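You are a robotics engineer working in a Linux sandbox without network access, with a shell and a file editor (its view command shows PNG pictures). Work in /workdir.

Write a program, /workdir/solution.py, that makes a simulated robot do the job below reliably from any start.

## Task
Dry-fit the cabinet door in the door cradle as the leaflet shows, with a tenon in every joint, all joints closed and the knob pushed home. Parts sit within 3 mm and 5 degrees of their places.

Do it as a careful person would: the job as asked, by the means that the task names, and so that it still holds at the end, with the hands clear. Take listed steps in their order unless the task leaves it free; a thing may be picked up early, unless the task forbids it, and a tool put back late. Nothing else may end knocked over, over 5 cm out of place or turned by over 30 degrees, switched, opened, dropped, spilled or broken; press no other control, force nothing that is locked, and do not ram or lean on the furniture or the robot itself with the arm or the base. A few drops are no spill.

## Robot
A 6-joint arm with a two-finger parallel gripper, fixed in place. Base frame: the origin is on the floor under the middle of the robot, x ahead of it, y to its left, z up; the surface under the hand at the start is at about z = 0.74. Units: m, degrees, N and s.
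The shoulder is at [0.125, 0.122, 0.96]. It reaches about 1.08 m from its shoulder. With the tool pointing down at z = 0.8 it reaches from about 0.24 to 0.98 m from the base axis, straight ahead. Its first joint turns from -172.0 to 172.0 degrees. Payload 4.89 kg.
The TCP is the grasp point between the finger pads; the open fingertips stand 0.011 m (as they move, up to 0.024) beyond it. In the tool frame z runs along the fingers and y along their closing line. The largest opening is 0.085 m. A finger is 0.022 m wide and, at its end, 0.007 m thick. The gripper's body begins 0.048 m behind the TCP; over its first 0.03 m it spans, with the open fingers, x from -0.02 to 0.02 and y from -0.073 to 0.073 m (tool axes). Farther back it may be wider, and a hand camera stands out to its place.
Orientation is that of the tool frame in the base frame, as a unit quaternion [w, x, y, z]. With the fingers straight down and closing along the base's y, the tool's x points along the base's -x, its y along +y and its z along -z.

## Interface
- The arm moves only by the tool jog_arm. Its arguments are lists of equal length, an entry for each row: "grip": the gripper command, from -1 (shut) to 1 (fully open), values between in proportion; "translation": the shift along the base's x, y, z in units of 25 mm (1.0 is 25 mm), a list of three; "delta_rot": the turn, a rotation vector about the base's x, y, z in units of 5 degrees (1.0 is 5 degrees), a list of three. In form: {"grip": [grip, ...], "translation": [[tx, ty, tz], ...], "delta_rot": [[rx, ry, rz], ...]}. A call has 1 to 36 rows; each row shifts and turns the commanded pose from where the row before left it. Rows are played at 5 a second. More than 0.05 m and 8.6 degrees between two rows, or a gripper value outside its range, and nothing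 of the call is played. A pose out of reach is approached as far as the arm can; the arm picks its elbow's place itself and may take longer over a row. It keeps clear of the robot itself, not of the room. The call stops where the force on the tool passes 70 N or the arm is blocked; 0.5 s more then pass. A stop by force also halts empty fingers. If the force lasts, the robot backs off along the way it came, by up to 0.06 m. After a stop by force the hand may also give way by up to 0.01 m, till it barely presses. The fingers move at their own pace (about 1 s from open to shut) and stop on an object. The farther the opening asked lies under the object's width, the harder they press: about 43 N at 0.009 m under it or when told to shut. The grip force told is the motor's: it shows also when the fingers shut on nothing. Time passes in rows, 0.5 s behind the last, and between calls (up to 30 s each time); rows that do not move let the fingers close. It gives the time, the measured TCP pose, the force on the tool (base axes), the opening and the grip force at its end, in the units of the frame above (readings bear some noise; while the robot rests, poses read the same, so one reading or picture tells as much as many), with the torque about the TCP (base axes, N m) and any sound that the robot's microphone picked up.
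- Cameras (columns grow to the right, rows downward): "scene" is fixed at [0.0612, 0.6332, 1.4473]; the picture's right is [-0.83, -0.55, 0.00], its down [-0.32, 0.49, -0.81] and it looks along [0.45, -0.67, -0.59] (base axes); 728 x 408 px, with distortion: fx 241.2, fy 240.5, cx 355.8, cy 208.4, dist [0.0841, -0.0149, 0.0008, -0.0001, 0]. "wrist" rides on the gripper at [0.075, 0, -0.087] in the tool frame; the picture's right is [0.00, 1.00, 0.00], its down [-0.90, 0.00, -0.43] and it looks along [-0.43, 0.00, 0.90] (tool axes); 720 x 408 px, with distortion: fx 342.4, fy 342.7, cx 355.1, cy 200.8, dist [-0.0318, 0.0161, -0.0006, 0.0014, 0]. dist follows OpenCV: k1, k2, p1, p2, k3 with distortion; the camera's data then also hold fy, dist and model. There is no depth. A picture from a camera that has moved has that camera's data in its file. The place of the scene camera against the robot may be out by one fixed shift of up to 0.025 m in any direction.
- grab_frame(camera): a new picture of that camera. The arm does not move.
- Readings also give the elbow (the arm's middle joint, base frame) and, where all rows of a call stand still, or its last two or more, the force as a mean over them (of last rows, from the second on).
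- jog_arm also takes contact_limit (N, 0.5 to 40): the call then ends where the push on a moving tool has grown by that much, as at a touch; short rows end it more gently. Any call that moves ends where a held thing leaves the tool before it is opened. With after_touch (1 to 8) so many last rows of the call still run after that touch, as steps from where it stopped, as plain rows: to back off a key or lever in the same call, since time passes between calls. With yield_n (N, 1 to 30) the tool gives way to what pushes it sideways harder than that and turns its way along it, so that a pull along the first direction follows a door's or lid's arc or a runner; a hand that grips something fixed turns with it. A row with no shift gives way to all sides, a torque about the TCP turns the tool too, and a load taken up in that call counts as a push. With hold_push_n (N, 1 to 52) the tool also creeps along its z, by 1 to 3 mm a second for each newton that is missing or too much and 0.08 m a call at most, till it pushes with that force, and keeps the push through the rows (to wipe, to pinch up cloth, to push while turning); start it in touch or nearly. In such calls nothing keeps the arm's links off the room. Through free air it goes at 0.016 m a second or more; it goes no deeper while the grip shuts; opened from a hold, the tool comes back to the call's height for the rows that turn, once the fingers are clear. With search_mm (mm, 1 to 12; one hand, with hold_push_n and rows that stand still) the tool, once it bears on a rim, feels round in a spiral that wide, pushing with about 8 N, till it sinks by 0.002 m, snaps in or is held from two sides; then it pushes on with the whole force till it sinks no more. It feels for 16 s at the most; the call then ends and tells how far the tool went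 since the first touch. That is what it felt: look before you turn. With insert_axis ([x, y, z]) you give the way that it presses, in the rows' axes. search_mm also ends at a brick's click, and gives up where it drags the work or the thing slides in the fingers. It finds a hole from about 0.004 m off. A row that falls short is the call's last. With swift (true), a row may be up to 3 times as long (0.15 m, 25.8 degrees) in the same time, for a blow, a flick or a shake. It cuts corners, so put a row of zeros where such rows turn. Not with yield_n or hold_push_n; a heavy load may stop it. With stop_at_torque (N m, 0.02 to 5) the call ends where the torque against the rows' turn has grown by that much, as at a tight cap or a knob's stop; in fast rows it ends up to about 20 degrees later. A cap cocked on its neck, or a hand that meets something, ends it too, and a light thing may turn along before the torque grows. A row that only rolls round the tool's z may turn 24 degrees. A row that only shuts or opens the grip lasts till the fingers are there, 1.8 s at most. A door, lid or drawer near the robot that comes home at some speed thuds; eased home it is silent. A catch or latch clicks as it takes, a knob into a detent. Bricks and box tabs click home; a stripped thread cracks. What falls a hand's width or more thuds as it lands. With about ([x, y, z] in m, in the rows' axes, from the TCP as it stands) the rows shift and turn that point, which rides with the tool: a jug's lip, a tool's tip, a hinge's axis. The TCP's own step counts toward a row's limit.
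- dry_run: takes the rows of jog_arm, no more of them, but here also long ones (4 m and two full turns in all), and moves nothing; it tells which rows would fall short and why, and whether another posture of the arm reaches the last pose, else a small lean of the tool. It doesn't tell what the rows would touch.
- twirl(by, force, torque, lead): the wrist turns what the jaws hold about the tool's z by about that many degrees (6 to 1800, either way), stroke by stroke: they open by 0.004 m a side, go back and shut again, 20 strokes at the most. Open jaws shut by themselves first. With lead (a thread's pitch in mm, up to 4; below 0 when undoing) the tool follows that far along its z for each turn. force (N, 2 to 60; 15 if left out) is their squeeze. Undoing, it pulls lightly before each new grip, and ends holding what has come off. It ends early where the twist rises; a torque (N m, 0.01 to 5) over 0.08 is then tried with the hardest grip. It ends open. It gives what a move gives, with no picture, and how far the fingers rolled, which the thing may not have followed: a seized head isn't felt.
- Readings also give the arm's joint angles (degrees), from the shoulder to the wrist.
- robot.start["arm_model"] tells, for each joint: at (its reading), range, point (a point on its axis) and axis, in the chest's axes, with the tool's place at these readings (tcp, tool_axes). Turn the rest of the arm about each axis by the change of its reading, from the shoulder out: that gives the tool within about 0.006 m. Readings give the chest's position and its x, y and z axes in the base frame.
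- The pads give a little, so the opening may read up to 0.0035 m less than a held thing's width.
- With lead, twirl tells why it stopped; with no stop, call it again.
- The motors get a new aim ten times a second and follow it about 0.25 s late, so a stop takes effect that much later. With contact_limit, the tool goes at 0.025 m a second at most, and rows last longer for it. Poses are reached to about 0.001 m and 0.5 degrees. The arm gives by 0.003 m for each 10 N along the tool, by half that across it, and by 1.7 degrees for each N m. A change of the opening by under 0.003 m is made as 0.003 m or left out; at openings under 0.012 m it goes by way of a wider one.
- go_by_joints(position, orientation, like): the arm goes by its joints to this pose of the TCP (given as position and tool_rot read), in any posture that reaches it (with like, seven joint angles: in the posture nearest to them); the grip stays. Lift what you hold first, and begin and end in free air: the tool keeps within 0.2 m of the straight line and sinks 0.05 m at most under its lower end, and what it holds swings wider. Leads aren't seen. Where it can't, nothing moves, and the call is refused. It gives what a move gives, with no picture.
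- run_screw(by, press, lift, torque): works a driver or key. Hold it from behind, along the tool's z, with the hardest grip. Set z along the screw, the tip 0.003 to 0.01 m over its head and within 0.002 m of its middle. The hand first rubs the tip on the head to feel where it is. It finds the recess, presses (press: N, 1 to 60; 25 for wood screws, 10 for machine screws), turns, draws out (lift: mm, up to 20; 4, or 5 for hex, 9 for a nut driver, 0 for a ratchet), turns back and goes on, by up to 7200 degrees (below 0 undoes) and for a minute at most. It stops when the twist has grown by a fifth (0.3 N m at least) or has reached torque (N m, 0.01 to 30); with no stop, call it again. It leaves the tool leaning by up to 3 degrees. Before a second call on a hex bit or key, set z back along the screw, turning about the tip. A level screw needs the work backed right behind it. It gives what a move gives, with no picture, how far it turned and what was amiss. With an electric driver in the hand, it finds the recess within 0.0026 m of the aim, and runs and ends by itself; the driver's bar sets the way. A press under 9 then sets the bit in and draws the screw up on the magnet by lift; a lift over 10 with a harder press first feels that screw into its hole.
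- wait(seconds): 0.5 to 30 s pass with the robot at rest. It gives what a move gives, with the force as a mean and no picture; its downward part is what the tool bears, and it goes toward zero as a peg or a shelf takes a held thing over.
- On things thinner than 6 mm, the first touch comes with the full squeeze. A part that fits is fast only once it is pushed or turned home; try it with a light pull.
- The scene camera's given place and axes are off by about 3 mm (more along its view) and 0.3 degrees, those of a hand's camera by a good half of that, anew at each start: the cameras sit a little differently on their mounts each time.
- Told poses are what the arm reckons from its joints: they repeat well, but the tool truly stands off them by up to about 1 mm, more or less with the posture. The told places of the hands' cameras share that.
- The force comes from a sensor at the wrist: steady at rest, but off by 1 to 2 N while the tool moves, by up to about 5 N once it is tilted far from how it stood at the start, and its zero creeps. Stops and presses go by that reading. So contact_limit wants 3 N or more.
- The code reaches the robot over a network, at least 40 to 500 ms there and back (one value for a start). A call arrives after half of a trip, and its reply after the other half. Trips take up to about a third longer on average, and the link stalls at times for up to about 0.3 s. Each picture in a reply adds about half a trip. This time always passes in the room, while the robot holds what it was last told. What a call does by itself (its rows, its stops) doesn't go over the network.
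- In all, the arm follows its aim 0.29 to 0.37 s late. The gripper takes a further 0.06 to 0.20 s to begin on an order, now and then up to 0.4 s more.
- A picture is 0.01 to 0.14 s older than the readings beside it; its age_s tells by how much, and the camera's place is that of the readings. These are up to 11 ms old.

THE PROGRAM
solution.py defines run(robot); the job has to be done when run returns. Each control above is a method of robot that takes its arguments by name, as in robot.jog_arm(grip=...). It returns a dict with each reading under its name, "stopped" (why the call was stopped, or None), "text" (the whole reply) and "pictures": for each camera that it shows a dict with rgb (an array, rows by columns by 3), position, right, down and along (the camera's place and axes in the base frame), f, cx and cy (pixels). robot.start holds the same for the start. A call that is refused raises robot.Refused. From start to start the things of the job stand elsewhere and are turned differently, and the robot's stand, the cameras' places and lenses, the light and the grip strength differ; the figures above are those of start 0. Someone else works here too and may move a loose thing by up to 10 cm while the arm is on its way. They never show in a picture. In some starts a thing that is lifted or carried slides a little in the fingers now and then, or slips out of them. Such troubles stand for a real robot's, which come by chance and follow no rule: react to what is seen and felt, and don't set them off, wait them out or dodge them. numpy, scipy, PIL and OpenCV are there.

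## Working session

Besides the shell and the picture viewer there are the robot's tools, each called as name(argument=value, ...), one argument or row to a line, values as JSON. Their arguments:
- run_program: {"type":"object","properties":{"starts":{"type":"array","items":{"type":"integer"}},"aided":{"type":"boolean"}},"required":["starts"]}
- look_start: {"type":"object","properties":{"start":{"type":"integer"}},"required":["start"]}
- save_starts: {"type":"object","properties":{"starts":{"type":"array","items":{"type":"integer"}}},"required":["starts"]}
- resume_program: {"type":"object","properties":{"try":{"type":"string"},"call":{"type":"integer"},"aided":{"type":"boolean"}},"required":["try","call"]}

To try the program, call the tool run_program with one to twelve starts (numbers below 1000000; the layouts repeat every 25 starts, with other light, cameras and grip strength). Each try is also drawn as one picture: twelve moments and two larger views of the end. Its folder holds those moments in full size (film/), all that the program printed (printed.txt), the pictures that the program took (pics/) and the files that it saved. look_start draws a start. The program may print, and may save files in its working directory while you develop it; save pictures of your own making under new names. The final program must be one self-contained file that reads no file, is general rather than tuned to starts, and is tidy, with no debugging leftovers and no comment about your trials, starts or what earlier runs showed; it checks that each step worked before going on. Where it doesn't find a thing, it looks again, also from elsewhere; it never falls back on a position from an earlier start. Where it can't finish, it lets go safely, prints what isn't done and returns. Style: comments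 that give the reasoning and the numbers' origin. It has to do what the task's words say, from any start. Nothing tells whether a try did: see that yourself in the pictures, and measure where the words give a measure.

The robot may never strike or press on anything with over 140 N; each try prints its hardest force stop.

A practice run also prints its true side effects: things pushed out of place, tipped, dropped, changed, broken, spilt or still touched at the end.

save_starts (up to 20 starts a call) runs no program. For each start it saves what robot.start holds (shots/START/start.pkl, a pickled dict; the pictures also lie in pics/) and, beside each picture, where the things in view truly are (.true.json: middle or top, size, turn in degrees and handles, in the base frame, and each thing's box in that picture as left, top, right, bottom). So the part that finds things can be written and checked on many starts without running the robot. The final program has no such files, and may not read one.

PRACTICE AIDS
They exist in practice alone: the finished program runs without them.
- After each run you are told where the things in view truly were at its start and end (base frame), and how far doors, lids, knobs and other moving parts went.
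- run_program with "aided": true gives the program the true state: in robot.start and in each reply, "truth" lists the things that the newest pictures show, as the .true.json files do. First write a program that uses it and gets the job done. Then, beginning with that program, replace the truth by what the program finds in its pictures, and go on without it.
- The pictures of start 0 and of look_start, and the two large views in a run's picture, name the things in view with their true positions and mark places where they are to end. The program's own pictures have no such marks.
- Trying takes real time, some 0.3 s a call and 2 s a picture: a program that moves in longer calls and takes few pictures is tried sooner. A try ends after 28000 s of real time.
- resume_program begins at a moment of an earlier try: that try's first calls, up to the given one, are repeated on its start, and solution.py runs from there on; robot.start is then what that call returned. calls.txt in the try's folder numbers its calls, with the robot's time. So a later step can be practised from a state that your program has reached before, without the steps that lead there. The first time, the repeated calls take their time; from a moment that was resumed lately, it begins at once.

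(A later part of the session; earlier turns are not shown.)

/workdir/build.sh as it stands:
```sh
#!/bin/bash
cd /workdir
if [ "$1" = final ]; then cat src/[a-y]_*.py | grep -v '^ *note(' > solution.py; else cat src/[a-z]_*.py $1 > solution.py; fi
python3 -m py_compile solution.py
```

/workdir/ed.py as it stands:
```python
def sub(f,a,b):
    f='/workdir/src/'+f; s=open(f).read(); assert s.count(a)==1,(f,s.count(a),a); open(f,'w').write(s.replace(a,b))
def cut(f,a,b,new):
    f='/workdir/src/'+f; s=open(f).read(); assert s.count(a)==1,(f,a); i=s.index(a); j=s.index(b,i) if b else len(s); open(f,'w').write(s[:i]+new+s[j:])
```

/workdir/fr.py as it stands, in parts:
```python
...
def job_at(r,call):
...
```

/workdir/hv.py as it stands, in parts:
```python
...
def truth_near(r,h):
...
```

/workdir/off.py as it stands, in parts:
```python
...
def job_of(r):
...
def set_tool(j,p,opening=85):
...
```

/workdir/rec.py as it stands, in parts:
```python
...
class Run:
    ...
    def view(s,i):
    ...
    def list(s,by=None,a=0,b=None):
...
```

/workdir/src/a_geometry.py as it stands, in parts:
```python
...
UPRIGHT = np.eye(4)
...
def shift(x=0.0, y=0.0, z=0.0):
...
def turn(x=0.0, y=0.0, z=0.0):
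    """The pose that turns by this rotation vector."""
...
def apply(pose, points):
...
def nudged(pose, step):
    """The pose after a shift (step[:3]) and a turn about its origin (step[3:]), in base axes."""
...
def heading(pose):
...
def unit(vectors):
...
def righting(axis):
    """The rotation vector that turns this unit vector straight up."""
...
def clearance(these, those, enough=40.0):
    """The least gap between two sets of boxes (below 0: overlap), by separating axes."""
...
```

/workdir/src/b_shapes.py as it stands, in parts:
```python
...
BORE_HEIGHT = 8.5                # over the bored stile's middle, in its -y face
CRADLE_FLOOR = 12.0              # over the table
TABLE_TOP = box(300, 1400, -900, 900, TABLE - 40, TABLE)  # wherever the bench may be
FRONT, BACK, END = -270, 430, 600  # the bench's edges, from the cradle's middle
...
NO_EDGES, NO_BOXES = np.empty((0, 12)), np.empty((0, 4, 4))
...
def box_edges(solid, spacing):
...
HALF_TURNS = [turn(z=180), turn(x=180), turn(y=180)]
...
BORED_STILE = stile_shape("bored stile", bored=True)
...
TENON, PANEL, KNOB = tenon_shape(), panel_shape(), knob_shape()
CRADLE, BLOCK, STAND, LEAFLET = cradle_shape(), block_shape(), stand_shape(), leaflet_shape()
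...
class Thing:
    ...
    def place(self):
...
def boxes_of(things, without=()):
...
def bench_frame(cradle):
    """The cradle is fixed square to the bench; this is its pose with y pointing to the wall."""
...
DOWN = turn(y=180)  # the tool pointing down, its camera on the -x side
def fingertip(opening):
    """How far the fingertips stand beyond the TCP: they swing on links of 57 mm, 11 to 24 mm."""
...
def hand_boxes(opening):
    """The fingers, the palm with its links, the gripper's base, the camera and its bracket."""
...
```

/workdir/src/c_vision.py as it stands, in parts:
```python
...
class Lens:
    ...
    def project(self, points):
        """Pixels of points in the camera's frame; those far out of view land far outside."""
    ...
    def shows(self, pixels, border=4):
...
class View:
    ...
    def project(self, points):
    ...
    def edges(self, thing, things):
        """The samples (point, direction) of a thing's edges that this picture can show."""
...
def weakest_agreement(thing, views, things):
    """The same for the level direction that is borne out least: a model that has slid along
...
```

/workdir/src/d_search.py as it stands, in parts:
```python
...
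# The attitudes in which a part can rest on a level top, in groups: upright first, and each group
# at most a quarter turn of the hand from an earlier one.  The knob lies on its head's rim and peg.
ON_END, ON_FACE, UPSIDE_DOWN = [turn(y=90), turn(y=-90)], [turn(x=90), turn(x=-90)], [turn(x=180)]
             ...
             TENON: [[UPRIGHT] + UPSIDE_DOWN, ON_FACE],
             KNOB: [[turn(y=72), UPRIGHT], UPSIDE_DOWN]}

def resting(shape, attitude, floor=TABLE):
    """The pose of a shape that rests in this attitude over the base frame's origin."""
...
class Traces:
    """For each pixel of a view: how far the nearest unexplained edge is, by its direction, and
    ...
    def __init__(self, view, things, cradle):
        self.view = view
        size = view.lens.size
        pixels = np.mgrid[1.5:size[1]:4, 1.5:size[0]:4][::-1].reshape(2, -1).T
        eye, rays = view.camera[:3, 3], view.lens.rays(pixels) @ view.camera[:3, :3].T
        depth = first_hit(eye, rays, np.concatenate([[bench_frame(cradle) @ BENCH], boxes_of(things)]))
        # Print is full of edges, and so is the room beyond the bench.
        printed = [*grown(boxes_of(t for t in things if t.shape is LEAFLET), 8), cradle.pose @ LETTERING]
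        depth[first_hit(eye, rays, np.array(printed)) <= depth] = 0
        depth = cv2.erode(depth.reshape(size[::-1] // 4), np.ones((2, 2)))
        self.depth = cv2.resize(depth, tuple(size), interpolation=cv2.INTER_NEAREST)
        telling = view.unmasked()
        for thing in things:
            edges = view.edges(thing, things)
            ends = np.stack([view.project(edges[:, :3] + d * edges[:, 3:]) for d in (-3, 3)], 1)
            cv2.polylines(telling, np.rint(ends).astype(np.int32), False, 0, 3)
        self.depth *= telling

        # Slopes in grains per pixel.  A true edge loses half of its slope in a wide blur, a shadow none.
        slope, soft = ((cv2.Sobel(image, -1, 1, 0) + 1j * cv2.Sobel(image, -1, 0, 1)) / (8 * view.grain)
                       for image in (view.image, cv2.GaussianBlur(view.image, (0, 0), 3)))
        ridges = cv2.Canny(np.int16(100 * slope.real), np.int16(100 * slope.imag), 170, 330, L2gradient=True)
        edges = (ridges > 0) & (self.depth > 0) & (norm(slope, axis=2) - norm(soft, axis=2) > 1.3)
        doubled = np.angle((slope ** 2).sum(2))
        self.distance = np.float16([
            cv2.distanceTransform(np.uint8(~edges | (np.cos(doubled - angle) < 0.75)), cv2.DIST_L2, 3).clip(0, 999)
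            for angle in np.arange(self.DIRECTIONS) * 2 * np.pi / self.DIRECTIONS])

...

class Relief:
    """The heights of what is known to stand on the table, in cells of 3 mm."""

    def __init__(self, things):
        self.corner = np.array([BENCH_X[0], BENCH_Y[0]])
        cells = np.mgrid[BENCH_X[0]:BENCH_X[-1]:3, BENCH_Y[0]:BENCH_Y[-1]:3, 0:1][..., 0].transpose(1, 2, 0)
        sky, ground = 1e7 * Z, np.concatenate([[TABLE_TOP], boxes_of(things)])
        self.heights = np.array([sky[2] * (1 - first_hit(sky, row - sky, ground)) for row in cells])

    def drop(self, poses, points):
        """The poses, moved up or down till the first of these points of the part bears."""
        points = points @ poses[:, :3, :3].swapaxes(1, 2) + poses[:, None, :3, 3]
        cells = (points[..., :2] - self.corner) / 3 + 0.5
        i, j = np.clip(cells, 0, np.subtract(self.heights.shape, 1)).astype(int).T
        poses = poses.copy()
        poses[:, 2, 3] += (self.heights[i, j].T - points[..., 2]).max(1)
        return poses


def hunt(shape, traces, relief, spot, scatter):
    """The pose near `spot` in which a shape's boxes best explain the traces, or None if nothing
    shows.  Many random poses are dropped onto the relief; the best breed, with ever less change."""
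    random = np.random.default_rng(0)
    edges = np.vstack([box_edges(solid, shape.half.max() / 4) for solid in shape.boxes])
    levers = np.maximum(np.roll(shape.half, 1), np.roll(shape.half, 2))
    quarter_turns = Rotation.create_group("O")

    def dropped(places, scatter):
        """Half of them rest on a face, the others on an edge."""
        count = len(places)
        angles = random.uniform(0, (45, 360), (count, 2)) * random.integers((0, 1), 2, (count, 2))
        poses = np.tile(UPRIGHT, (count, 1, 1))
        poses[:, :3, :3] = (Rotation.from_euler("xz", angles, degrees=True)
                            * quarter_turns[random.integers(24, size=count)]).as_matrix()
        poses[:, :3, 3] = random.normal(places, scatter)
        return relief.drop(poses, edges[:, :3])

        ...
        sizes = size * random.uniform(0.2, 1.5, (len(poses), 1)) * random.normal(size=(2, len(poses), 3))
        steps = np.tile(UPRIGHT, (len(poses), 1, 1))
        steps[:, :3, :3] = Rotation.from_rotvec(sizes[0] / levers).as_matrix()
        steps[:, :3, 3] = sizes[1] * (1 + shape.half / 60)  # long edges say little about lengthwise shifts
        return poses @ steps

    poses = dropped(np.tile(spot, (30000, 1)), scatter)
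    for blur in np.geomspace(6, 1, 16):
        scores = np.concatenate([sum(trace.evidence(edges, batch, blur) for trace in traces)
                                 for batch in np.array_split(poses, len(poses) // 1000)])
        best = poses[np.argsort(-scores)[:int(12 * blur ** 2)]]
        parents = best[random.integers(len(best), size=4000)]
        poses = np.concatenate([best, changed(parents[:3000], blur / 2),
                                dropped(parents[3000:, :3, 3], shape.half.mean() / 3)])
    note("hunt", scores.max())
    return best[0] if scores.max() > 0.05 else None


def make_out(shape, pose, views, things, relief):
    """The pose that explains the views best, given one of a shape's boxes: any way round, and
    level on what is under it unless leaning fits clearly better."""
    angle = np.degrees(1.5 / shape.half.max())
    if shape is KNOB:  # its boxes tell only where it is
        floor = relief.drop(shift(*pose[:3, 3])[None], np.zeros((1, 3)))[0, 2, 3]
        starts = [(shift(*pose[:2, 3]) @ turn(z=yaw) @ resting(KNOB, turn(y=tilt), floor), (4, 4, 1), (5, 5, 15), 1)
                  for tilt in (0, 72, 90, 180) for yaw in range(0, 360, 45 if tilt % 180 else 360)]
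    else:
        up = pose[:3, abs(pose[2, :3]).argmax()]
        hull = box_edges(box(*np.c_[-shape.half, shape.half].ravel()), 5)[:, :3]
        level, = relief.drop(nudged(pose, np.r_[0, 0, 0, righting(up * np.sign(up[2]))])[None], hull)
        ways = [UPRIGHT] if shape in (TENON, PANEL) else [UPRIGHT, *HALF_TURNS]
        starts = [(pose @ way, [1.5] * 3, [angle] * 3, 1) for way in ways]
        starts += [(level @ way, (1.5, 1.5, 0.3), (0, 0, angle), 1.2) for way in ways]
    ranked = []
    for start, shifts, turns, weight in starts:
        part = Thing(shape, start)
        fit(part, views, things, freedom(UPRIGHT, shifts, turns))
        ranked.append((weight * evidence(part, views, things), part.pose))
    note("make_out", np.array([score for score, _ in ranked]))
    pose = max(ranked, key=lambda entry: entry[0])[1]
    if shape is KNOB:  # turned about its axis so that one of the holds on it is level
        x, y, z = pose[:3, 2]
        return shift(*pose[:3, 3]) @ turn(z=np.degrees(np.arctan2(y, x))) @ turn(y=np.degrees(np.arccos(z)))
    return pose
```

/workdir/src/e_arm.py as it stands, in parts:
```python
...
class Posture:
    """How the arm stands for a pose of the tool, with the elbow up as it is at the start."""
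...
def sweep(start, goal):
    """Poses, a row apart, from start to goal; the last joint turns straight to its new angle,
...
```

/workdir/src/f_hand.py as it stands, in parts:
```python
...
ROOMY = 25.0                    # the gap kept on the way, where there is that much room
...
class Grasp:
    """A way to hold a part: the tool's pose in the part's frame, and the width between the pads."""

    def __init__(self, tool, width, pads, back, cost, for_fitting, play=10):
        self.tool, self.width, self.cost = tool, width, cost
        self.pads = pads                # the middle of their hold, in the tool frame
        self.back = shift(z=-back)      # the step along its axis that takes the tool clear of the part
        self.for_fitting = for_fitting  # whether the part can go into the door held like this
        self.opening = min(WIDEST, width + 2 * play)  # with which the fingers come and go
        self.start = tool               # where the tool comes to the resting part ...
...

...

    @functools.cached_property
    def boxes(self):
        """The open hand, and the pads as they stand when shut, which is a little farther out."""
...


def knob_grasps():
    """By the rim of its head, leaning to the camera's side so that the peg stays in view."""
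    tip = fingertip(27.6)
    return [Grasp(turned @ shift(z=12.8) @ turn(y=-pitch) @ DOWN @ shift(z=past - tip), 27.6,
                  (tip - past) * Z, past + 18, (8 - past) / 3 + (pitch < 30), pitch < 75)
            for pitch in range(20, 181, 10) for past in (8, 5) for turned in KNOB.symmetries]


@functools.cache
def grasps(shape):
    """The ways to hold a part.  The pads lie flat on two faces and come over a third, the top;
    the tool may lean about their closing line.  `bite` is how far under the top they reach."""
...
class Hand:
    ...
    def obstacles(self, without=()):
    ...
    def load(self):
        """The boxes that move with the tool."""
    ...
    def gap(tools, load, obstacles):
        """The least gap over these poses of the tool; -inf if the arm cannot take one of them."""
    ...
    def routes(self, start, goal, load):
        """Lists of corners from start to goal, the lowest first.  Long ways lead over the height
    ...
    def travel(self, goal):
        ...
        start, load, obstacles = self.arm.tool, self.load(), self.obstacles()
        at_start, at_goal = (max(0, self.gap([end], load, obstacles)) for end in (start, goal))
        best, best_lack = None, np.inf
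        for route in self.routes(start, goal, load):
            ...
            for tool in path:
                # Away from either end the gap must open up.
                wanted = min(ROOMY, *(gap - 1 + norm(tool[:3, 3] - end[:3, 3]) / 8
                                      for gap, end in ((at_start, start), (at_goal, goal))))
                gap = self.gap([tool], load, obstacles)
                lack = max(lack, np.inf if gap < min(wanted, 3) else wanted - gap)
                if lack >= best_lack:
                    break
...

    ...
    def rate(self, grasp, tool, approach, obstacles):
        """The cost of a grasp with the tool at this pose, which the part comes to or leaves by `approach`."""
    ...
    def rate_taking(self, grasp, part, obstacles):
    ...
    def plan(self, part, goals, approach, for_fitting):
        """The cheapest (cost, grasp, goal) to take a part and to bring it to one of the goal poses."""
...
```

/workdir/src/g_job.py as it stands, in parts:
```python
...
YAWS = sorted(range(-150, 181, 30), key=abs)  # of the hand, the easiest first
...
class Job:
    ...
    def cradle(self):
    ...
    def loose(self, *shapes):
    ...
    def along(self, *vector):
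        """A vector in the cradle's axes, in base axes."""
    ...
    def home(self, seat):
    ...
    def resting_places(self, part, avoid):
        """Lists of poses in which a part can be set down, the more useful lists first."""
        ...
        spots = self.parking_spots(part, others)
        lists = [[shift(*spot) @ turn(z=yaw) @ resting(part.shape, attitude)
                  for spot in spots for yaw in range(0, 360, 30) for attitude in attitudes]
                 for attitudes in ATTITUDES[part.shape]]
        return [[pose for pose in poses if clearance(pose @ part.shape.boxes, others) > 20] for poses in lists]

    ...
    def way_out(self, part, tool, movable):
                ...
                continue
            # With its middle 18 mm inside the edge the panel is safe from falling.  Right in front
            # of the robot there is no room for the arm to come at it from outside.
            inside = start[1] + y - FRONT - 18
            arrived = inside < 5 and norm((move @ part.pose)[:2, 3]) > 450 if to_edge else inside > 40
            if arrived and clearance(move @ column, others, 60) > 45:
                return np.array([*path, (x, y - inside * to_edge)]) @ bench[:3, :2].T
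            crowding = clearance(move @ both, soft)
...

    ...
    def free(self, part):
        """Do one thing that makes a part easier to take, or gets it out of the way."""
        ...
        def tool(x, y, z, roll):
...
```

```bash
cd /workdir; cat > /tmp/e1.py <<'EOF'
import sys; sys.path.insert(0,'/workdir')
from ed import *
cut('d_search.py','        self.distance = np.float16([','class Relief:','''        self.distance = np.uint8([  # in quarter pixels
            4 * cv2.distanceTransform(np.uint8(~edges | (np.cos(doubled - angle) < 0.75)), cv2.DIST_L2, 3).clip(0, 63)
            for angle in np.arange(self.DIRECTIONS) * 2 * np.pi / self.DIRECTIONS])

    def evidence(self, sketch, poses, blur):
        """For each pose: edges that show add to it, missing ones take away; `blur` is in mm."""
        lens, poses = self.view.lens, inv(self.view.camera) @ poses
        turns, places = poses[:, :3, :3].swapaxes(1, 2), poses[:, None, :3, 3]
        points = sketch[:, :3] @ turns + places
        if sketch.shape[1] == 6:  # a rounded shape shows a point where its surface is seen edgewise
            across = sketch[:, 3:] @ turns
            shown = 3 * (abs((across * unit(points)).sum(2)) < 0.2)
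        else:
            across = np.cross(points, sketch[:, 3:6] @ turns)
            shown = np.minimum(*((faces @ turns * points).sum(2) for faces in (sketch[:, 6:9], sketch[:, 9:]))) < 0
        pixels = np.rint(lens.project(points.reshape(-1, 3))).astype(int)
        u, v = np.clip(pixels, 0, lens.size - 1).T.reshape(2, len(poses), -1)
        direction = np.rint(np.arctan2(across[..., 1], across[..., 0]) / np.pi * self.DIRECTIONS).astype(int)
        miss = self.distance[direction % self.DIRECTIONS, v, u] / 4 * points[..., 2] / lens.focal[0]
        shown = shown * (points[..., 2] < self.depth[v, u] + 3)
        return (shown * (np.exp(-0.5 * (miss / blur) ** 2) - 0.3)).mean(1)


''')
sub('d_search.py','''        depth = cv2.erode(depth.reshape(size[::-1] // 4), np.ones((2, 2)))''','''        depth = cv2.erode(np.float32(depth.reshape(size[::-1] // 4)), np.ones((2, 2)))''')
cut('d_search.py','def hunt(shape,','    levers =','''def sketch_of(shape):
    """A few samples that stand for a shape: of its box's edges, or, for the knob, (point, normal)
    where it reaches farthest in each of many directions."""
    if shape is not KNOB:
        return box_edges(shape.boxes[0], shape.half.max() / 4)
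    heights, angles = np.linspace(-0.99, 0.99, 120), 2.4 * np.arange(120)  # the golden angle spreads them evenly
    normals = np.c_[np.sqrt(1 - heights ** 2)[:, None] * np.c_[np.cos(angles), np.sin(angles)], heights]
    surface = np.vstack(shape.bodies)
    return np.c_[surface[(surface @ normals.T).argmax(0)], normals]


def hunt(shape, traces, relief, spot, scatter):
    """The pose near `spot` in which a shape's sketch best explains the traces, or None if nothing
    shows.  Many random poses are dropped onto the relief; the best breed, with ever less change."""
    random, sketch = np.random.default_rng(0), sketch_of(shape)
''')
sub('d_search.py','return relief.drop(poses, edges[:, :3])','return relief.drop(poses, sketch[:, :3])')
sub('d_search.py','trace.evidence(edges, batch, blur)','trace.evidence(sketch, batch, blur)')
cut('d_search.py','def make_out(','    ranked = []','''def make_out(shape, pose, views, things, relief):
    """The pose that explains the views best, given that of a shape's sketch: any way round, and
    at rest on a level top unless leaning fits clearly better."""
    angle = np.degrees(1.5 / shape.half.max())
    ways = [UPRIGHT] if shape in (TENON, PANEL, KNOB) else [UPRIGHT, *HALF_TURNS]
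    if shape is KNOB:  # the sketch tells mainly where its head is
        levels = [shift(*apply(pose, KNOB_HEAD)) @ turn(z=yaw) @ turn(y=tilt) @ shift(*-KNOB_HEAD)
                  for tilt in (0, 72, 180) for yaw in range(0, 360, 30 if tilt % 180 else 360)]
    else:
        up = pose[:3, abs(pose[2, :3]).argmax()]
        levels = [nudged(pose, np.r_[0, 0, 0, righting(up * np.sign(up[2]))]) @ way for way in ways]
    hull = sketch_of(shape) if shape is KNOB else box_edges(shape.boxes[0], 5)
    starts = [(pose @ way, [1.5] * 3, [angle] * 3, 1) for way in ways]
    starts += [(level, (1.5, 1.5, 0.3), (0, 0, angle), 1.2) for level in relief.drop(np.array(levels), hull[:, :3])]
''')
sub('b_shapes.py','''CRADLE_FLOOR = 12.0 ''','''KNOB_HEAD = 12.8 * Z             # the middle of its head's rim, which is 27.6 mm across
CRADLE_FLOOR = 12.0 ''')
cut('f_hand.py','def knob_grasps():','@functools.cache\ndef grasps','''def knob_grasps():
    """By the rim of its head.  For fitting, the tool leans to the camera's side so that the peg
    stays in view.  When the knob stands on its head, only a corner of the pads gets at the rim."""
    tip = fingertip(27.6)
    holds = [(pitch, 0, past) for pitch in range(20, 181, 10) for past in (8, 5)] + [(130, 7, 4), (-130, -7, 4)]
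    return [Grasp(turned @ shift(*KNOB_HEAD) @ turn(y=-pitch) @ DOWN @ shift(aside, 0, past - tip), 27.6,
                  np.array([-aside, 0, tip - past]), past + 18, (8 - past) / 3 + (pitch < 30), 0 < pitch < 75)
            for pitch, aside, past in holds for turned in KNOB.symmetries]


''')
sub('d_search.py','''KNOB: [[turn(y=72), UPRIGHT], UPSIDE_DOWN]}''','''KNOB: [[turn(y=72), UPRIGHT], [turn(y=100)], UPSIDE_DOWN]}''')
sub('d_search.py','''The knob lies on its head's rim and peg.''','''The knob lies on its head's rim and peg,
# tilted by 72 degrees; let go at 100 degrees, it sinks into that attitude.''')
EOF
python3 /tmp/e1.py; cat rec.py; cat t8.py | head -30
```

```text
from dev import *
import json,os
SH={s.name:s for s in (PLAIN_STILE,BORED_STILE,END_RAIL,TWIN_RAIL,TENON,PANEL,KNOB,CRADLE,BLOCK,STAND,LEAFLET)}
class Run:
    def __init__(s,name):
        s.d=sorted(glob.glob(f'/workdir/runs/*{name}*'))[-1]; s.R=pickle.load(open(s.d+'/rec.pkl','rb')); s.rec=s.R['rec']
        s.files=sorted(glob.glob(s.d+'/pics/*_wrist.png'),key=lambda f:int(os.path.basename(f).split('_')[0]))[-len(s.R['views']):]; s.cache={}; s.lens=None
    def view(s,i):
        if i not in s.cache:
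            f=s.files[i]; pic=json.load(open(f[:-3]+'json')); pic['rgb']=cv2.imread(f)[...,::-1].copy()
            if s.lens is None: s.lens=Lens(pic); s.lens.mount=s.R['mount']
            v=View(s.lens,pic,s.R['views'][i]['tool'][:3,3],85); v.fingers=s.R['views'][i]['fingers']; v.held_boxes=s.R['views'][i].get('held',v.held_boxes); v.rgb=pic['rgb']; v.id=i; s.cache[i]=v
        return s.cache[i]
    def scene(s,k):
        r=s.rec[k]; t=Thing(SH[r['name']],r['after']); V=[s.view(i) for i in r['views']]
        for v in V: v.held=t if r.get('held') else None
        return t,V,[Thing(SH[n],p) for n,p in r['things']]
    def list(s,by=None,a=0,b=None):
        for k,r in list(enumerate(s.rec))[a:b]:
            if by and r['by'] not in by: continue
            d=inv(r['before'])@r['after']
            print(k,'c%d'%r['call'],r['by'],r['name'],'v%d'%r['views'][-1],'%.2f'%r['score'],np.round(r['after'][:3,3],1),'d',d[:3,3],rotation_between(UPRIGHT,d))
    def show(s,ks,out='pics/m1.png',cols=3,size=(240,170),sc=2,last=2,at=None,**kw):
        ims=[]
        for k in ks:
            t,V,T=s.scene(k)
            for v in V[-last:]:
                tr=Tracks(v,t,T,2); c=at if at is not None else tr.points.mean(0) if tr.count else t.place
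                im=draw(v,T,[t],sc=sc,crop=(c,*size),**kw); cv2.putText(im,f'{k} v{v.id}',(4,16),0,0.55,(0,255,255),1); ims.append(im)
        mont(ims,out,cols,1)
from off import *
def note(*a): pass
Job.free.__globals__['note']=note
r=Run('025_start26'); r.R=dict(r.R,**[s for s in r.R['snaps'] if s['call']==508][0])
for cx in (660,860):
  for y in (-100,300):
    out=[]
    for yaw in (0,20,45,70,90,120,150):
        j=job_of(r); 
        for t in j.things: t.pose=shift(cx-660)@t.pose
        j.hand.room=room_round(j.cradle)
        for t in j.loose(BORED_STILE): j.things.remove(t)
        p=j.loose(PANEL)[0]; p.pose=shift(cx-270+18,y)@turn(z=yaw)@resting(PANEL,turn(x=90))
        seat=j.seats[7]; home=j.cradle.pose@seat.pose; t0=time.time()
        c,g,goal=j.hand.plan(p,[home@s for s in PANEL.symmetries],140*Z,True)
        c2,g2,_=j.hand.plan(p,[q for q in j.resting_places(p)[0] if norm(q[:3,3]-j.loose(PANEL)[1].place)>10],40*Z,False)
        out.append('%d: %.0f/%.0f'%(yaw,c,c2))
    print(cx,y,*out,'t%.1f'%(time.time()-t0))
```

```bash
cd /workdir; python3 - <<'EOF'
from ed import *
sub('d_search.py','''turn(y=np.degrees(np.arccos(z)))''','''turn(y=np.degrees(np.arctan2(np.hypot(x, y), z)))''')
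EOF
cat > kh.py <<'EOF'
from hv import *
hunt.__globals__['note']=lambda *a: print('   ',*a)
for name in sys.argv[1:]:
    r=Run(name); done=set()
    for k,h in enumerate(r.R['hunts']):
        if h['name']!='knob' or h['call'] in done: continue
        done.add(h['call'])
        T=[Thing(SH[n],p) for n,p in h['things']]; cr=[t for t in T if t.shape is CRADLE][0]; t=truth_near(r,h); r.cache={}
        V=[r.view(i) for i in h['views']]; t0=time.time(); rel=Relief(T)
        p=hunt(KNOB,[Traces(v,T,cr) for v in V],rel,h['spot'],h['scatter'])
        print(name,k,h['call'],len(V),h['scatter'],'->',p is not None and (p[:3,3],p[2,2].round(2)),'true',t and (np.array(t['centre'])*1000,t['tilt']),'%.0fs'%(time.time()-t0))
        if p is not None and len(V)<=5:
            q=make_out(KNOB,p,V,T,rel); print('      out',q[:3,3],q[2,2].round(2),weakest_agreement(Thing(KNOB,q),V,T))
EOF
python3 kh.py 038_start25 038_start29 038_start31 038_start36 2>&1 | cut -c1-200
```

```text
    hunt 1.9709115305858775
038_start25 4 300 5 80 -> (array([603.22, -73.13, 760.21]), np.float64(-1.0)) true (array([603., -73., 760.]), 180) 8s
    make_out [ 91.88 -12.4  -12.46  -3.4   -5.81   1.85   2.32  -0.75   2.91   4.25  11.88  11.44   0.37  -9.96 108.27]
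      out [603.03 -72.96 759.87] -1.0 0.85488020429347
    hunt 4.680674715639004
038_start25 5 338 17 130 -> (array([603.1 , -72.86, 760.12]), np.float64(-1.0)) true (array([603., -73., 760.]), 180) 26s
    hunt 6.908938964635033
038_start25 7 375 29 300 -> (array([603.1 , -72.84, 759.92]), np.float64(-1.0)) true (array([603., -73., 760.]), 180) 44s
    hunt 1.7113164137103993
038_start29 6 447 5 80 -> (array([ 820.59, -413.93,  759.72]), np.float64(-1.0)) true (array([ 821., -414.,  760.]), 180) 8s
    make_out [ 86.84 -21.46 -10.92   8.5    9.21  11.46   9.91  19.68  12.8   18.47  20.96  17.89  18.06  -4.43 102.2 ]
      out [ 820.31 -413.93  760.09] -1.0 0.8764177492575035
    hunt 2.968134248399734
038_start29 7 484 17 130 -> (array([ 820.69, -414.05,  759.47]), np.float64(-1.0)) true (array([ 821., -414.,  760.]), 180) 25s
    hunt 4.626818230331593
038_start29 9 522 29 300 -> (array([ 820.42, -413.96,  760.01]), np.float64(-1.0)) true (array([ 821., -414.,  760.]), 180) 42s
    hunt 1.8395697076275153
038_start31 4 318 5 80 -> (array([ 613.58, -197.12,  750.59]), np.float64(0.26)) true (array([ 614., -197.,  751.]), 72) 7s
    make_out [102.79 -20.87 -18.82  -0.71 119.97  27.36 -10.55 -16.14 -18.25  -3.96   2.09  -0.47   2.98 -16.11  11.76]
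      out [ 613.49 -197.08  750.92] 0.31 0.7460957818723103
    hunt 2.040294394994194
038_start31 5 338 5 10.5 -> (array([ 613.53, -197.39,  750.67]), np.float64(0.36)) true (array([ 614., -197.,  751.]), 72) 8s
    make_out [158.49 -54.17 -82.93 -53.85 187.78 -13.09 -59.02 -74.58 -68.13 -52.6  -34.23 -42.94 -67.24 -60.1  -19.27]
      out [ 613.63 -197.21  751.01] 0.31 0.6493819577187526
    hunt 1.9429921703680288
038_start31 6 375 5 80 -> (array([ 593.34, -224.08,  750.5 ]), np.float64(0.34)) true (array([ 593., -224.,  751.]), 72) 8s
    make_out [101.3   -5.82  -8.96  17.72 120.07  15.57 -10.24   7.1  -19.44 -16.89   3.91  -8.38 -13.17   1.56  29.88]
      out [ 593.36 -223.8   750.79] 0.31 0.7503560754233309
    hunt 2.0226582547051017
038_start31 7 395 5 10.5 -> (array([ 593.49, -223.59,  750.39]), np.float64(0.28)) true (array([ 593., -224.,  751.]), 72) 7s
    make_out [167.35 -55.92 -79.3  -49.32 200.56 -21.87 -63.96 -72.3  -69.27 -59.19 -22.86 -38.72 -69.08 -72.62 -19.18]
      out [ 593.5  -223.73  751.06] 0.31 0.7013373127235335
    hunt 1.8387493290359025
038_start31 8 433 5 80 -> (array([ 657.92, -240.26,  750.56]), np.float64(0.33)) true (array([ 658., -240.,  751.]), 72) 8s
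    make_out [105.15 -10.77 -18.45 -22.88   3.63  40.41 127.23   6.64  -5.77  -5.97 -10.03  14.97   4.43 -16.9    7.67]
      out [ 657.95 -240.14  750.67] 0.31 0.8268567676930836
    hunt 3.357809179154366
038_start31 9 471 17 130 -> (array([ 658.17, -240.29,  750.26]), np.float64(0.34)) true (array([ 658., -240.,  751.]), 72) 27s
    hunt 5.118141203275071
038_start31 11 509 29 300 -> (array([ 658.11, -240.56,  750.35]), np.float64(0.34)) true (array([ 658., -240.,  751.]), 72) 43s
    hunt 1.7360571983039605
038_start36 2 240 5 80 -> (array([ 655.65, -380.19,  759.89]), np.float64(-1.0)) true (array([ 656., -380.,  760.]), 180) 8s
    make_out [ 85.44  -7.32  -4.27   0.64   6.39   3.69   1.61  -2.28   8.54  17.25 -14.14 -12.24  -6.04   8.15 101.34]
      out [ 655.81 -379.91  759.89] -1.0 0.8209948452369957
    hunt 3.0419072167204426
038_start36 3 277 17 130 -> (array([ 655.65, -380.07,  759.78]), np.float64(-1.0)) true (array([ 656., -380.,  760.]), 180) 25s
    hunt 2.0252108953623864
038_start36 4 297 5 10.5 -> (array([ 655.86, -380.05,  760.85]), np.float64(-1.0)) true (array([ 656., -380.,  760.]), 180) 8s
    make_out [145.92 -47.6  -45.47 -43.07 -32.35 -24.38 -42.18 -35.51 -15.36 -13.16 -69.87 -72.11 -67.45 -12.98 179.13]
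      out [ 655.82 -379.85  760.4 ] -1.0 0.8121831140232301
```

```bash
cd /workdir; cat > /tmp/d.py <<'EOF'
import sys; sys.path.insert(0,'/workdir')
from fr import *
r=Run('031_start58'); print([s['call'] for s in r.R['snaps']][-4:])
call=[s['call'] for s in r.R['snaps'] if sum(x is not None for x in s['seats'])==13][0]
rng=np.random.default_rng(1)
for n in range(24):
    j=job_at(r,call) if 'strayed' in r.R['snaps'][0] else None
    if j is None:
        R=r.R; r.R=dict(R,**[s for s in R['snaps'] if s['call']==call][0]); j=job_of(r); r.R=R
    k=j.loose(KNOB)[0]; seat=j.seats[-1]; home=j.cradle.pose@seat.pose; goals=[home@s for s in KNOB.symmetries]
    while True:
        att=[turn(x=180),turn(y=72)][n%2]
        k.pose=shift(rng.uniform(550,950),rng.uniform(-520,-100))@turn(z=rng.uniform(0,360))@resting(KNOB,att)
        if clearance(k.boxes,boxes_of(j.things,[k]))>1 and apply(inv(bench_frame(j.cradle)),k.place)[1]>FRONT+20: break
    out=[k.place.round(),'down' if n%2==0 else 'lying %.0f'%heading(k.pose),'gap %.0f'%clearance(k.boxes,boxes_of(j.things,[k]))]; t0=time.time(); k.strayed=True
    j.hand.take=lambda p,g: setattr(j,'_p',(p,g))
    def put(g):
        p=j._p[0]; p.pose=g; out.append('%s->%.0f'%(p.shape.name,np.degrees(np.arccos(np.clip(g[2,2],-1,1)))))
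        if abs(g[2,2]+0.174)<0.01: p.pose=shift(*g[:2,3])@turn(z=np.degrees(np.arctan2(g[1,2],g[0,2])))@resting(KNOB,turn(y=72))
    j.hand.put_down=put
    j.hand.drag=lambda t,p: out.append('drag'); j.hand.shove=lambda t,p: out.append('shove'); j.bench.recover=lambda p: None
    for step in range(5):
        c,g,goal=j.hand.plan(k,goals,-(seat.depth+20)*j.along(*seat.way),True)
        if g: out.append('FIT %.0f'%c); break
        try: j.free(k)
        except Failed as e: out.append('FAIL'); break
    print(*out,'%.0fs'%(time.time()-t0))
EOF
python3 /tmp/d.py
```

```text
[868, 1026, 1040, 1111]
[ 929. -389.  760.] down gap 3 drag knob->180 knob->180 knob->180 knob->180 4s
[ 561. -204.  750.] lying -166 gap 40 FIT 9 0s
[ 682. -189.  760.] down gap 40 knob->100 FIT 9 0s
[ 731. -464.  750.] lying 145 gap 40 drag drag drag drag drag 1s
[ 631. -410.  760.] down gap 40 knob->100 FIT 10 0s
[ 662. -316.  750.] lying -7 gap 12 FIT 9 0s
[ 935. -216.  760.] down gap 17 knob->180 knob->180 knob->180 knob->180 knob->180 6s
[ 661. -453.  750.] lying -11 gap 40 FIT 9 0s
[ 756. -471.  760.] down gap 40 knob->100 FIT 10 0s
[ 861. -263.  750.] lying -30 gap 9 drag FIT 10 1s
[ 566. -298.  760.] down gap 40 knob->100 FIT 9 0s
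[ 575. -251.  750.] lying -53 gap 40 FIT 9 0s
[ 609. -176.  760.] down gap 40 knob->100 FIT 10 0s
[ 865. -440.  750.] lying -71 gap 2 knob->72 FIT 9 0s
[ 627. -486.  760.] down gap 40 knob->180 knob->180 knob->180 knob->180 knob->180 7s
[ 895. -152.  750.] lying 170 gap 4 drag drag drag drag drag 1s
[ 660. -517.  760.] down gap 40 knob->100 FIT 10 0s
[ 636. -251.  750.] lying -70 gap 40 FIT 9 0s
[ 935. -457.  760.] down gap 26 drag knob->180 knob->180 knob->180 knob->180 4s
[ 648. -197.  750.] lying 76 gap 40 FIT 10 0s
[ 883. -494.  760.] down gap 40 knob->100 FIT 10 0s
[ 616. -362.  750.] lying 114 gap 40 FIT 11 0s
[ 827. -445.  760.] down gap 18 knob->180 knob->180 knob->180 knob->180 knob->180 6s
[ 592. -254.  750.] lying 137 gap 40 drag drag drag drag drag 2s
```

```bash
cd /workdir; cat > /tmp/d2.py <<'EOF'
import sys; sys.path.insert(0,'/workdir')
from fr import *
r=Run('031_start58'); call=[s['call'] for s in r.R['snaps'] if sum(x is not None for x in s['seats'])==13][0]
R=r.R; r.R=dict(R,**[s for s in R['snaps'] if s['call']==call][0]); j=job_of(r); hand=j.hand
k=j.loose(KNOB)[0]
for xy in ((627,-486),(827,-445),(935,-216)):
    k.pose=shift(*xy)@resting(KNOB,turn(x=180)); obs=hand.obstacles([k])
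    gs=[g for g in grasps(KNOB) if g.pads[0]]
    print(xy,[round(hand.rate_taking(g,k,obs),1) for g in gs])
    print('  own',[round(clearance(g.start@hand_boxes(g.opening),KNOB.boxes),1) for g in gs[:2]+gs[-2:]],'table',[round(clearance(k.pose@g.start@g.boxes,obs),1) for g in gs])
    L=j.resting_places(k,NO_BOXES); print([len(l) for l in L],np.unique([p[:2,3].round(-1) for p in L[1]],axis=0)[:6])
    print([round(hand.rate(gs[0],p@gs[0].tool,40*Z,obs),1) for p in L[1][:12]],[round(clearance(p@gs[0].tool@gs[0].boxes,obs),1) for p in L[1][:12]])
EOF
python3 /tmp/d2.py
```

```text
(627, -486) [np.float64(4.1), np.float64(6.4), inf, np.float64(4.0), np.float64(5.3), np.float64(4.1), inf, inf, inf, inf, np.float64(4.0), np.float64(5.2), inf, inf, inf, inf, inf, np.float64(5.2), np.float64(4.1), np.float64(4.0), inf, inf, inf, inf]
  own [np.float64(9.8), np.float64(4.7), np.float64(4.7), np.float64(4.7)] table [np.float64(2.0), np.float64(2.0), np.float64(2.0), np.float64(2.0), np.float64(2.0), np.float64(2.0), np.float64(2.0), np.float64(2.0), np.float64(2.0), np.float64(2.0), np.float64(2.0), np.float64(2.0), np.float64(-0.0), np.float64(-0.0), np.float64(-0.0), np.float64(-0.1), np.float64(-0.1), np.float64(2.0), np.float64(2.0), np.float64(2.0), np.float64(-0.1), np.float64(-0.1), np.float64(-24.0), np.float64(-5.2)]
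[72, 36, 36] [[ 610. -520.]
 [ 610. -120.]
 [ 730. -550.]]
[np.float64(3.9), np.float64(3.9), np.float64(3.9), np.float64(3.9), inf, np.float64(7.5), np.float64(3.9), np.float64(3.9), np.float64(3.9), np.float64(3.9), np.float64(3.9), np.float64(3.9)] [np.float64(2.3), np.float64(2.3), np.float64(2.3), np.float64(2.3), np.float64(2.3), np.float64(2.3), np.float64(2.3), np.float64(2.3), np.float64(2.3), np.float64(2.3), np.float64(2.3), np.float64(2.3)]
(827, -445) [inf, inf, inf, inf, inf, inf, inf, inf, inf, inf, np.float64(25.9), np.float64(5.2), inf, inf, inf, inf, inf, inf, inf, inf, inf, inf, inf, inf]
  own [np.float64(9.8), np.float64(4.7), np.float64(4.7), np.float64(4.7)] table [np.float64(-1.6), np.float64(-6.0), np.float64(-4.4), np.float64(-4.4), np.float64(-4.4), np.float64(-4.8), np.float64(-5.5), np.float64(-1.3), np.float64(2.1), np.float64(2.1), np.float64(2.1), np.float64(2.1), np.float64(-5.5), np.float64(-1.3), np.float64(0.0), np.float64(0.0), np.float64(-0.0), np.float64(-0.1), np.float64(-1.6), np.float64(-24.6), np.float64(-24.6), np.float64(-24.6), np.float64(-24.6), np.float64(-4.8)]
[72, 36, 36] [[ 610. -520.]
 [ 610. -120.]
 [ 730. -550.]]
[np.float64(3.9), np.float64(3.9), np.float64(3.9), np.float64(3.9), inf, np.float64(7.5), np.float64(3.9), np.float64(3.9), np.float64(3.9), np.float64(3.9), np.float64(3.9), np.float64(3.9)] [np.float64(2.3), np.float64(2.3), np.float64(2.3), np.float64(2.3), np.float64(2.3), np.float64(2.3), np.float64(2.3), np.float64(2.3), np.float64(2.3), np.float64(2.3), np.float64(2.3), np.float64(2.3)]
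(935, -216) [inf, inf, inf, inf, inf, inf, inf, inf, inf, inf, np.float64(5.2), np.float64(4.0), inf, inf, inf, inf, inf, inf, inf, inf, inf, inf, inf, inf]
  own [np.float64(9.8), np.float64(4.7), np.float64(4.7), np.float64(4.7)] table [np.float64(-25.5), np.float64(-48.2), np.float64(-5.0), np.float64(-11.7), np.float64(-41.6), np.float64(-69.0), np.float64(-62.2), np.float64(-71.8), np.float64(-24.9), np.float64(-6.7), np.float64(2.1), np.float64(2.1), np.float64(-62.2), np.float64(-71.8), np.float64(-36.1), np.float64(-10.3), np.float64(-24.6), np.float64(-24.6), np.float64(-25.5), np.float64(-48.2), np.float64(-12.1), np.float64(-11.7), np.float64(-41.6), np.float64(-69.0)]
[72, 36, 36] [[ 610. -520.]
 [ 610.  -90.]
 [ 610.   30.]]
[np.float64(3.9), np.float64(3.9), np.float64(3.9), np.float64(3.9), np.float64(3.9), inf, np.float64(7.6), np.float64(3.9), np.float64(3.9), np.float64(3.9), np.float64(3.9), np.float64(3.9)] [np.float64(2.1), np.float64(2.1), np.float64(2.1), np.float64(2.1), np.float64(2.1), np.float64(2.1), np.float64(2.1), np.float64(2.1), np.float64(2.1), np.float64(2.1), np.float64(2.1), np.float64(2.1)]
```

```bash
cd /workdir; python3 - <<'EOF'
from ed import *
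sub('d_search.py','''KNOB: [[turn(y=72), UPRIGHT], [turn(y=100)], UPSIDE_DOWN]}''','''KNOB: [[turn(y=tilt) @ way for tilt in tilts for way in KNOB.symmetries]
                    for tilts in ((72, 0), (100,), (180,))]}''')
sub('g_job.py','''        lists = [[shift(*spot) @ turn(z=yaw) @ resting(part.shape, attitude)
                  for spot in spots for yaw in range(0, 360, 30) for attitude in attitudes]
''','''        # The wrist cannot turn far enough for a knob whose peg points away from the robot.
        yaws = YAWS[:7] if part.shape is KNOB else YAWS
        lists = [[shift(*spot) @ turn(z=yaw) @ resting(part.shape, attitude)
                  for spot in spots for yaw in yaws for attitude in attitudes]
''')
EOF
python3 /tmp/d.py
```

```text
[868, 1026, 1040, 1111]
[ 929. -389.  760.] down gap 3 drag knob->100 FIT 9 1s
[ 561. -204.  750.] lying -166 gap 40 FIT 9 0s
[ 682. -189.  760.] down gap 40 knob->100 FIT 9 2s
[ 731. -464.  750.] lying 145 gap 40 drag drag drag drag drag 2s
[ 631. -410.  760.] down gap 40 knob->100 FIT 10 2s
[ 662. -316.  750.] lying -7 gap 12 FIT 9 0s
[ 935. -216.  760.] down gap 17 knob->100 FIT 9 1s
[ 661. -453.  750.] lying -11 gap 40 FIT 9 0s
[ 756. -471.  760.] down gap 40 knob->100 FIT 10 1s
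[ 861. -263.  750.] lying -30 gap 9 drag FIT 10 1s
[ 566. -298.  760.] down gap 40 knob->100 FIT 10 3s
[ 575. -251.  750.] lying -53 gap 40 FIT 9 0s
[ 609. -176.  760.] down gap 40 knob->100 FIT 9 2s
[ 865. -440.  750.] lying -71 gap 2 knob->72 FIT 9 1s
[ 627. -486.  760.] down gap 40 knob->100 FIT 10 2s
[ 895. -152.  750.] lying 170 gap 4 drag drag drag drag drag 2s
[ 660. -517.  760.] down gap 40 knob->100 FIT 9 1s
[ 636. -251.  750.] lying -70 gap 40 FIT 9 0s
[ 935. -457.  760.] down gap 26 drag knob->100 FIT 10 1s
[ 648. -197.  750.] lying 76 gap 40 FIT 10 0s
[ 883. -494.  760.] down gap 40 knob->100 FIT 9 1s
[ 616. -362.  750.] lying 114 gap 40 FIT 11 0s
[ 827. -445.  760.] down gap 18 knob->100 FIT 9 1s
[ 592. -254.  750.] lying 137 gap 40 drag drag drag drag drag 2s
```

```bash
cd /workdir; python3 - <<'EOF'
from ed import *
sub('f_hand.py','''    holds = [(pitch, 0, past) for pitch in range(20, 181, 10) for past in (8, 5)] + [(130, 7, 4), (-130, -7, 4)]
''','''    holds = [(pitch, 0, past) for pitch in (*range(20, 181, 10), -50, -70, -90) for past in (8, 5)]
    holds += [(130, 7, 4), (-130, -7, 4)]
''')
sub('f_hand.py','(8 - past) / 3 + (pitch < 30)','(8 - past) / 3 + (pitch == 20)')
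sub('g_job.py','''            # With its middle 18 mm inside the edge the panel is safe from falling.  Right in front
            # of the robot there is no room for the arm to come at it from outside.
            inside = start[1] + y - FRONT - 18
            arrived = inside < 5 and norm((move @ part.pose)[:2, 3]) > 450 if to_edge else inside > 40
            if arrived and clearance(move @ column, others, 60) > 45:
''','''            # With its middle 18 mm inside the edge the panel is safe from falling.
            inside, out = start[1] + y - FRONT - 18, norm((move @ part.pose)[:2, 3])
            if (inside < 5 if to_edge else inside > 40) and 450 < out < 880 and clearance(move @ column, others, 60) > 45:
''')
EOF
python3 /tmp/d.py | grep -v "gap 40 \(knob->100 \)\?FIT"; awk '$1>=656' runs/038_start31/log.txt | cut -c1-200; cat > /tmp/d2.py <<'EOF'
import sys; sys.path.insert(0,'/workdir')
from fr import *
r=Run('038_start31'); j=job_at(r,656); hand=j.hand
part=j.loose(BORED_STILE)[0]
for t in j.things:
    if clearance(t.boxes,part.boxes,200)<200: print(t.shape.name,ps(t.pose),clearance(t.boxes,part.boxes,200))
for goals in j.resting_places(part,NO_BOXES):
    c,g,goal=hand.plan(part,goals,40*Z,False); print(len(goals),c)
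    if g: break
tool=part.pose@g.tool; print(tool[:3,3],tool[:3,2],g.width,g.opening,goal[:3,3])
hand.held=part; hand.in_tool=inv(g.tool); start=shift(z=22)@tool; set_tool(j,start,g.width); j.arm.asked=0
g2=shift(z=40)@goal@g.tool; L=hand.load(); O=hand.obstacles()
print(hand.gap([start],L,O),hand.gap([g2],L,O),Posture(start).roll,Posture(g2).roll,Posture(start).stretch)
for route in list(hand.routes(start,g2,L))[:3]:
    legs=[sweep(a,b) for a,b in zip([start,*route],route)]
    print([[round(max(-99,hand.gap([t],L,O))) for t in l] for l in legs])
EOF
python3 /tmp/d2.py
```

```text
[868, 1026, 1040, 1111]
[ 929. -389.  760.] down gap 3 drag knob->100 FIT 9 2s
[ 731. -464.  750.] lying 145 gap 40 knob->72 FIT 10 1s
[ 662. -316.  750.] lying -7 gap 12 FIT 9 0s
[ 935. -216.  760.] down gap 17 knob->100 FIT 9 1s
[ 861. -263.  750.] lying -30 gap 9 drag FIT 9 1s
[ 865. -440.  750.] lying -71 gap 2 knob->72 FIT 9 1s
[ 895. -152.  750.] lying 170 gap 4 drag FIT 15 1s
[ 935. -457.  760.] down gap 26 drag knob->100 FIT 10 2s
[ 827. -445.  760.] down gap 18 knob->100 FIT 9 1s
[ 592. -254.  750.] lying 137 gap 40 knob->72 FIT 10 1s
656 hunt 1.23
656 make_out [347.19 329.76 429.10 379.57 416.24 395.50 514.95 455.28]
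656 found bored stile [614.84 -15.16 750.16] [0.00 -1.00 -0.00] 0.86
656 park bored stile 14.33 [559.85 -376.81 750.00] [0.00 -1.00 0.00]
684 grip 45.10 45.00 [-0.22 -0.00 -0.37]
685 failed FAIL there is no clear way for the arm ['put_down', '_travel', 'travel']
cradle (759.88 0.32 740.00 yaw -90.00 tilt 0.00 0.00) 55.22977021183855
tenon block (817.97 -317.71 752.00 yaw -95.43 tilt 0.00 0.00) 89.81010243959139
stand (699.88 300.26 752.00 yaw -89.95 tilt 0.00 0.00) 104.01345818247736
tenon (795.97 -283.24 772.00 yaw -95.33 tilt 0.00 0.00) 152.89578593542495
tenon (789.92 -347.26 772.00 yaw -95.47 tilt 0.00 0.00) 183.87268229392487
panel (755.39 300.35 810.31 yaw -90.05 tilt -0.01 -4.99) 140.46500373258175
end rail (529.92 316.26 795.00 yaw 176.56 tilt 0.00 0.00) 174.12639202071978
plain stile (664.71 24.38 762.56 yaw 87.20 tilt 0.05 0.40) 0.7244918764958044
bored stile (614.84 -15.16 750.16 yaw -85.27 tilt -7.42 89.69) -20.0
14 inf
72 inf
42 14.333767549398738
[611.95  19.72 773.17] [-0. -0. -1.] 45.0 52.0 [ 559.85 -376.81  750.  ]
0.8759616491010327 40.0 -106.72716301223838 -106.23976505024626 442.5816285393193
[[4, 30, 40, 40, 40], [40, 40, 40, 40, 40, 40, 40, 40, 40, 40, 40, 40], [40, 40, 40, 40]]
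[[4, 30, 40, 40, 40], [40, 40, 40], [40, 40, 40, 40, 40, 40, 40, 40, 40, 40], [40, 40, 40], [40, 40, 40, 40]]
[[4, 30, 40, 40, 40], [40, 40, 40, 40, 40, 40, 40, 40, 40, 40, 40, 40], [40, 40, 40, 40]]
```

```bash
cd /workdir; python3 - <<'EOF'
from ed import *
sub('f_hand.py','''                # Away from either end the gap must open up.
                wanted = min(ROOMY, *(gap - 1 + norm(tool[:3, 3] - end[:3, 3]) / 8
                                      for gap, end in ((at_start, start), (at_goal, goal))))
                gap = self.gap([tool], load, obstacles)
                lack = max(lack, np.inf if gap < min(wanted, 3) else wanted - gap)
''','''                # Away from either end the gap should open up, and it must do so a little.
                away = norm(tool[:3, 3] - [start[:3, 3], goal[:3, 3]], axis=1)
                wanted, needed = min(ROOMY, *at_ends + away / 8), min(3, *at_ends + away / 40)
                gap = self.gap([tool], load, obstacles)
                lack = max(lack, np.inf if gap < needed else wanted - gap)
''')
sub('f_hand.py','''        at_start, at_goal = (max(0, self.gap([end], load, obstacles)) for end in (start, goal))
''','''        at_ends = np.maximum(0, [self.gap([end], load, obstacles) for end in (start, goal)]) - 1
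''')
EOF
cat gym.py > x.py; echo 'def experiment(robot): gyms(robot,[KNOB,KNOB,KNOB],lo=0.1,hi=0.3)' >> x.py; ./build.sh x.py
```

```text
(no output)
```

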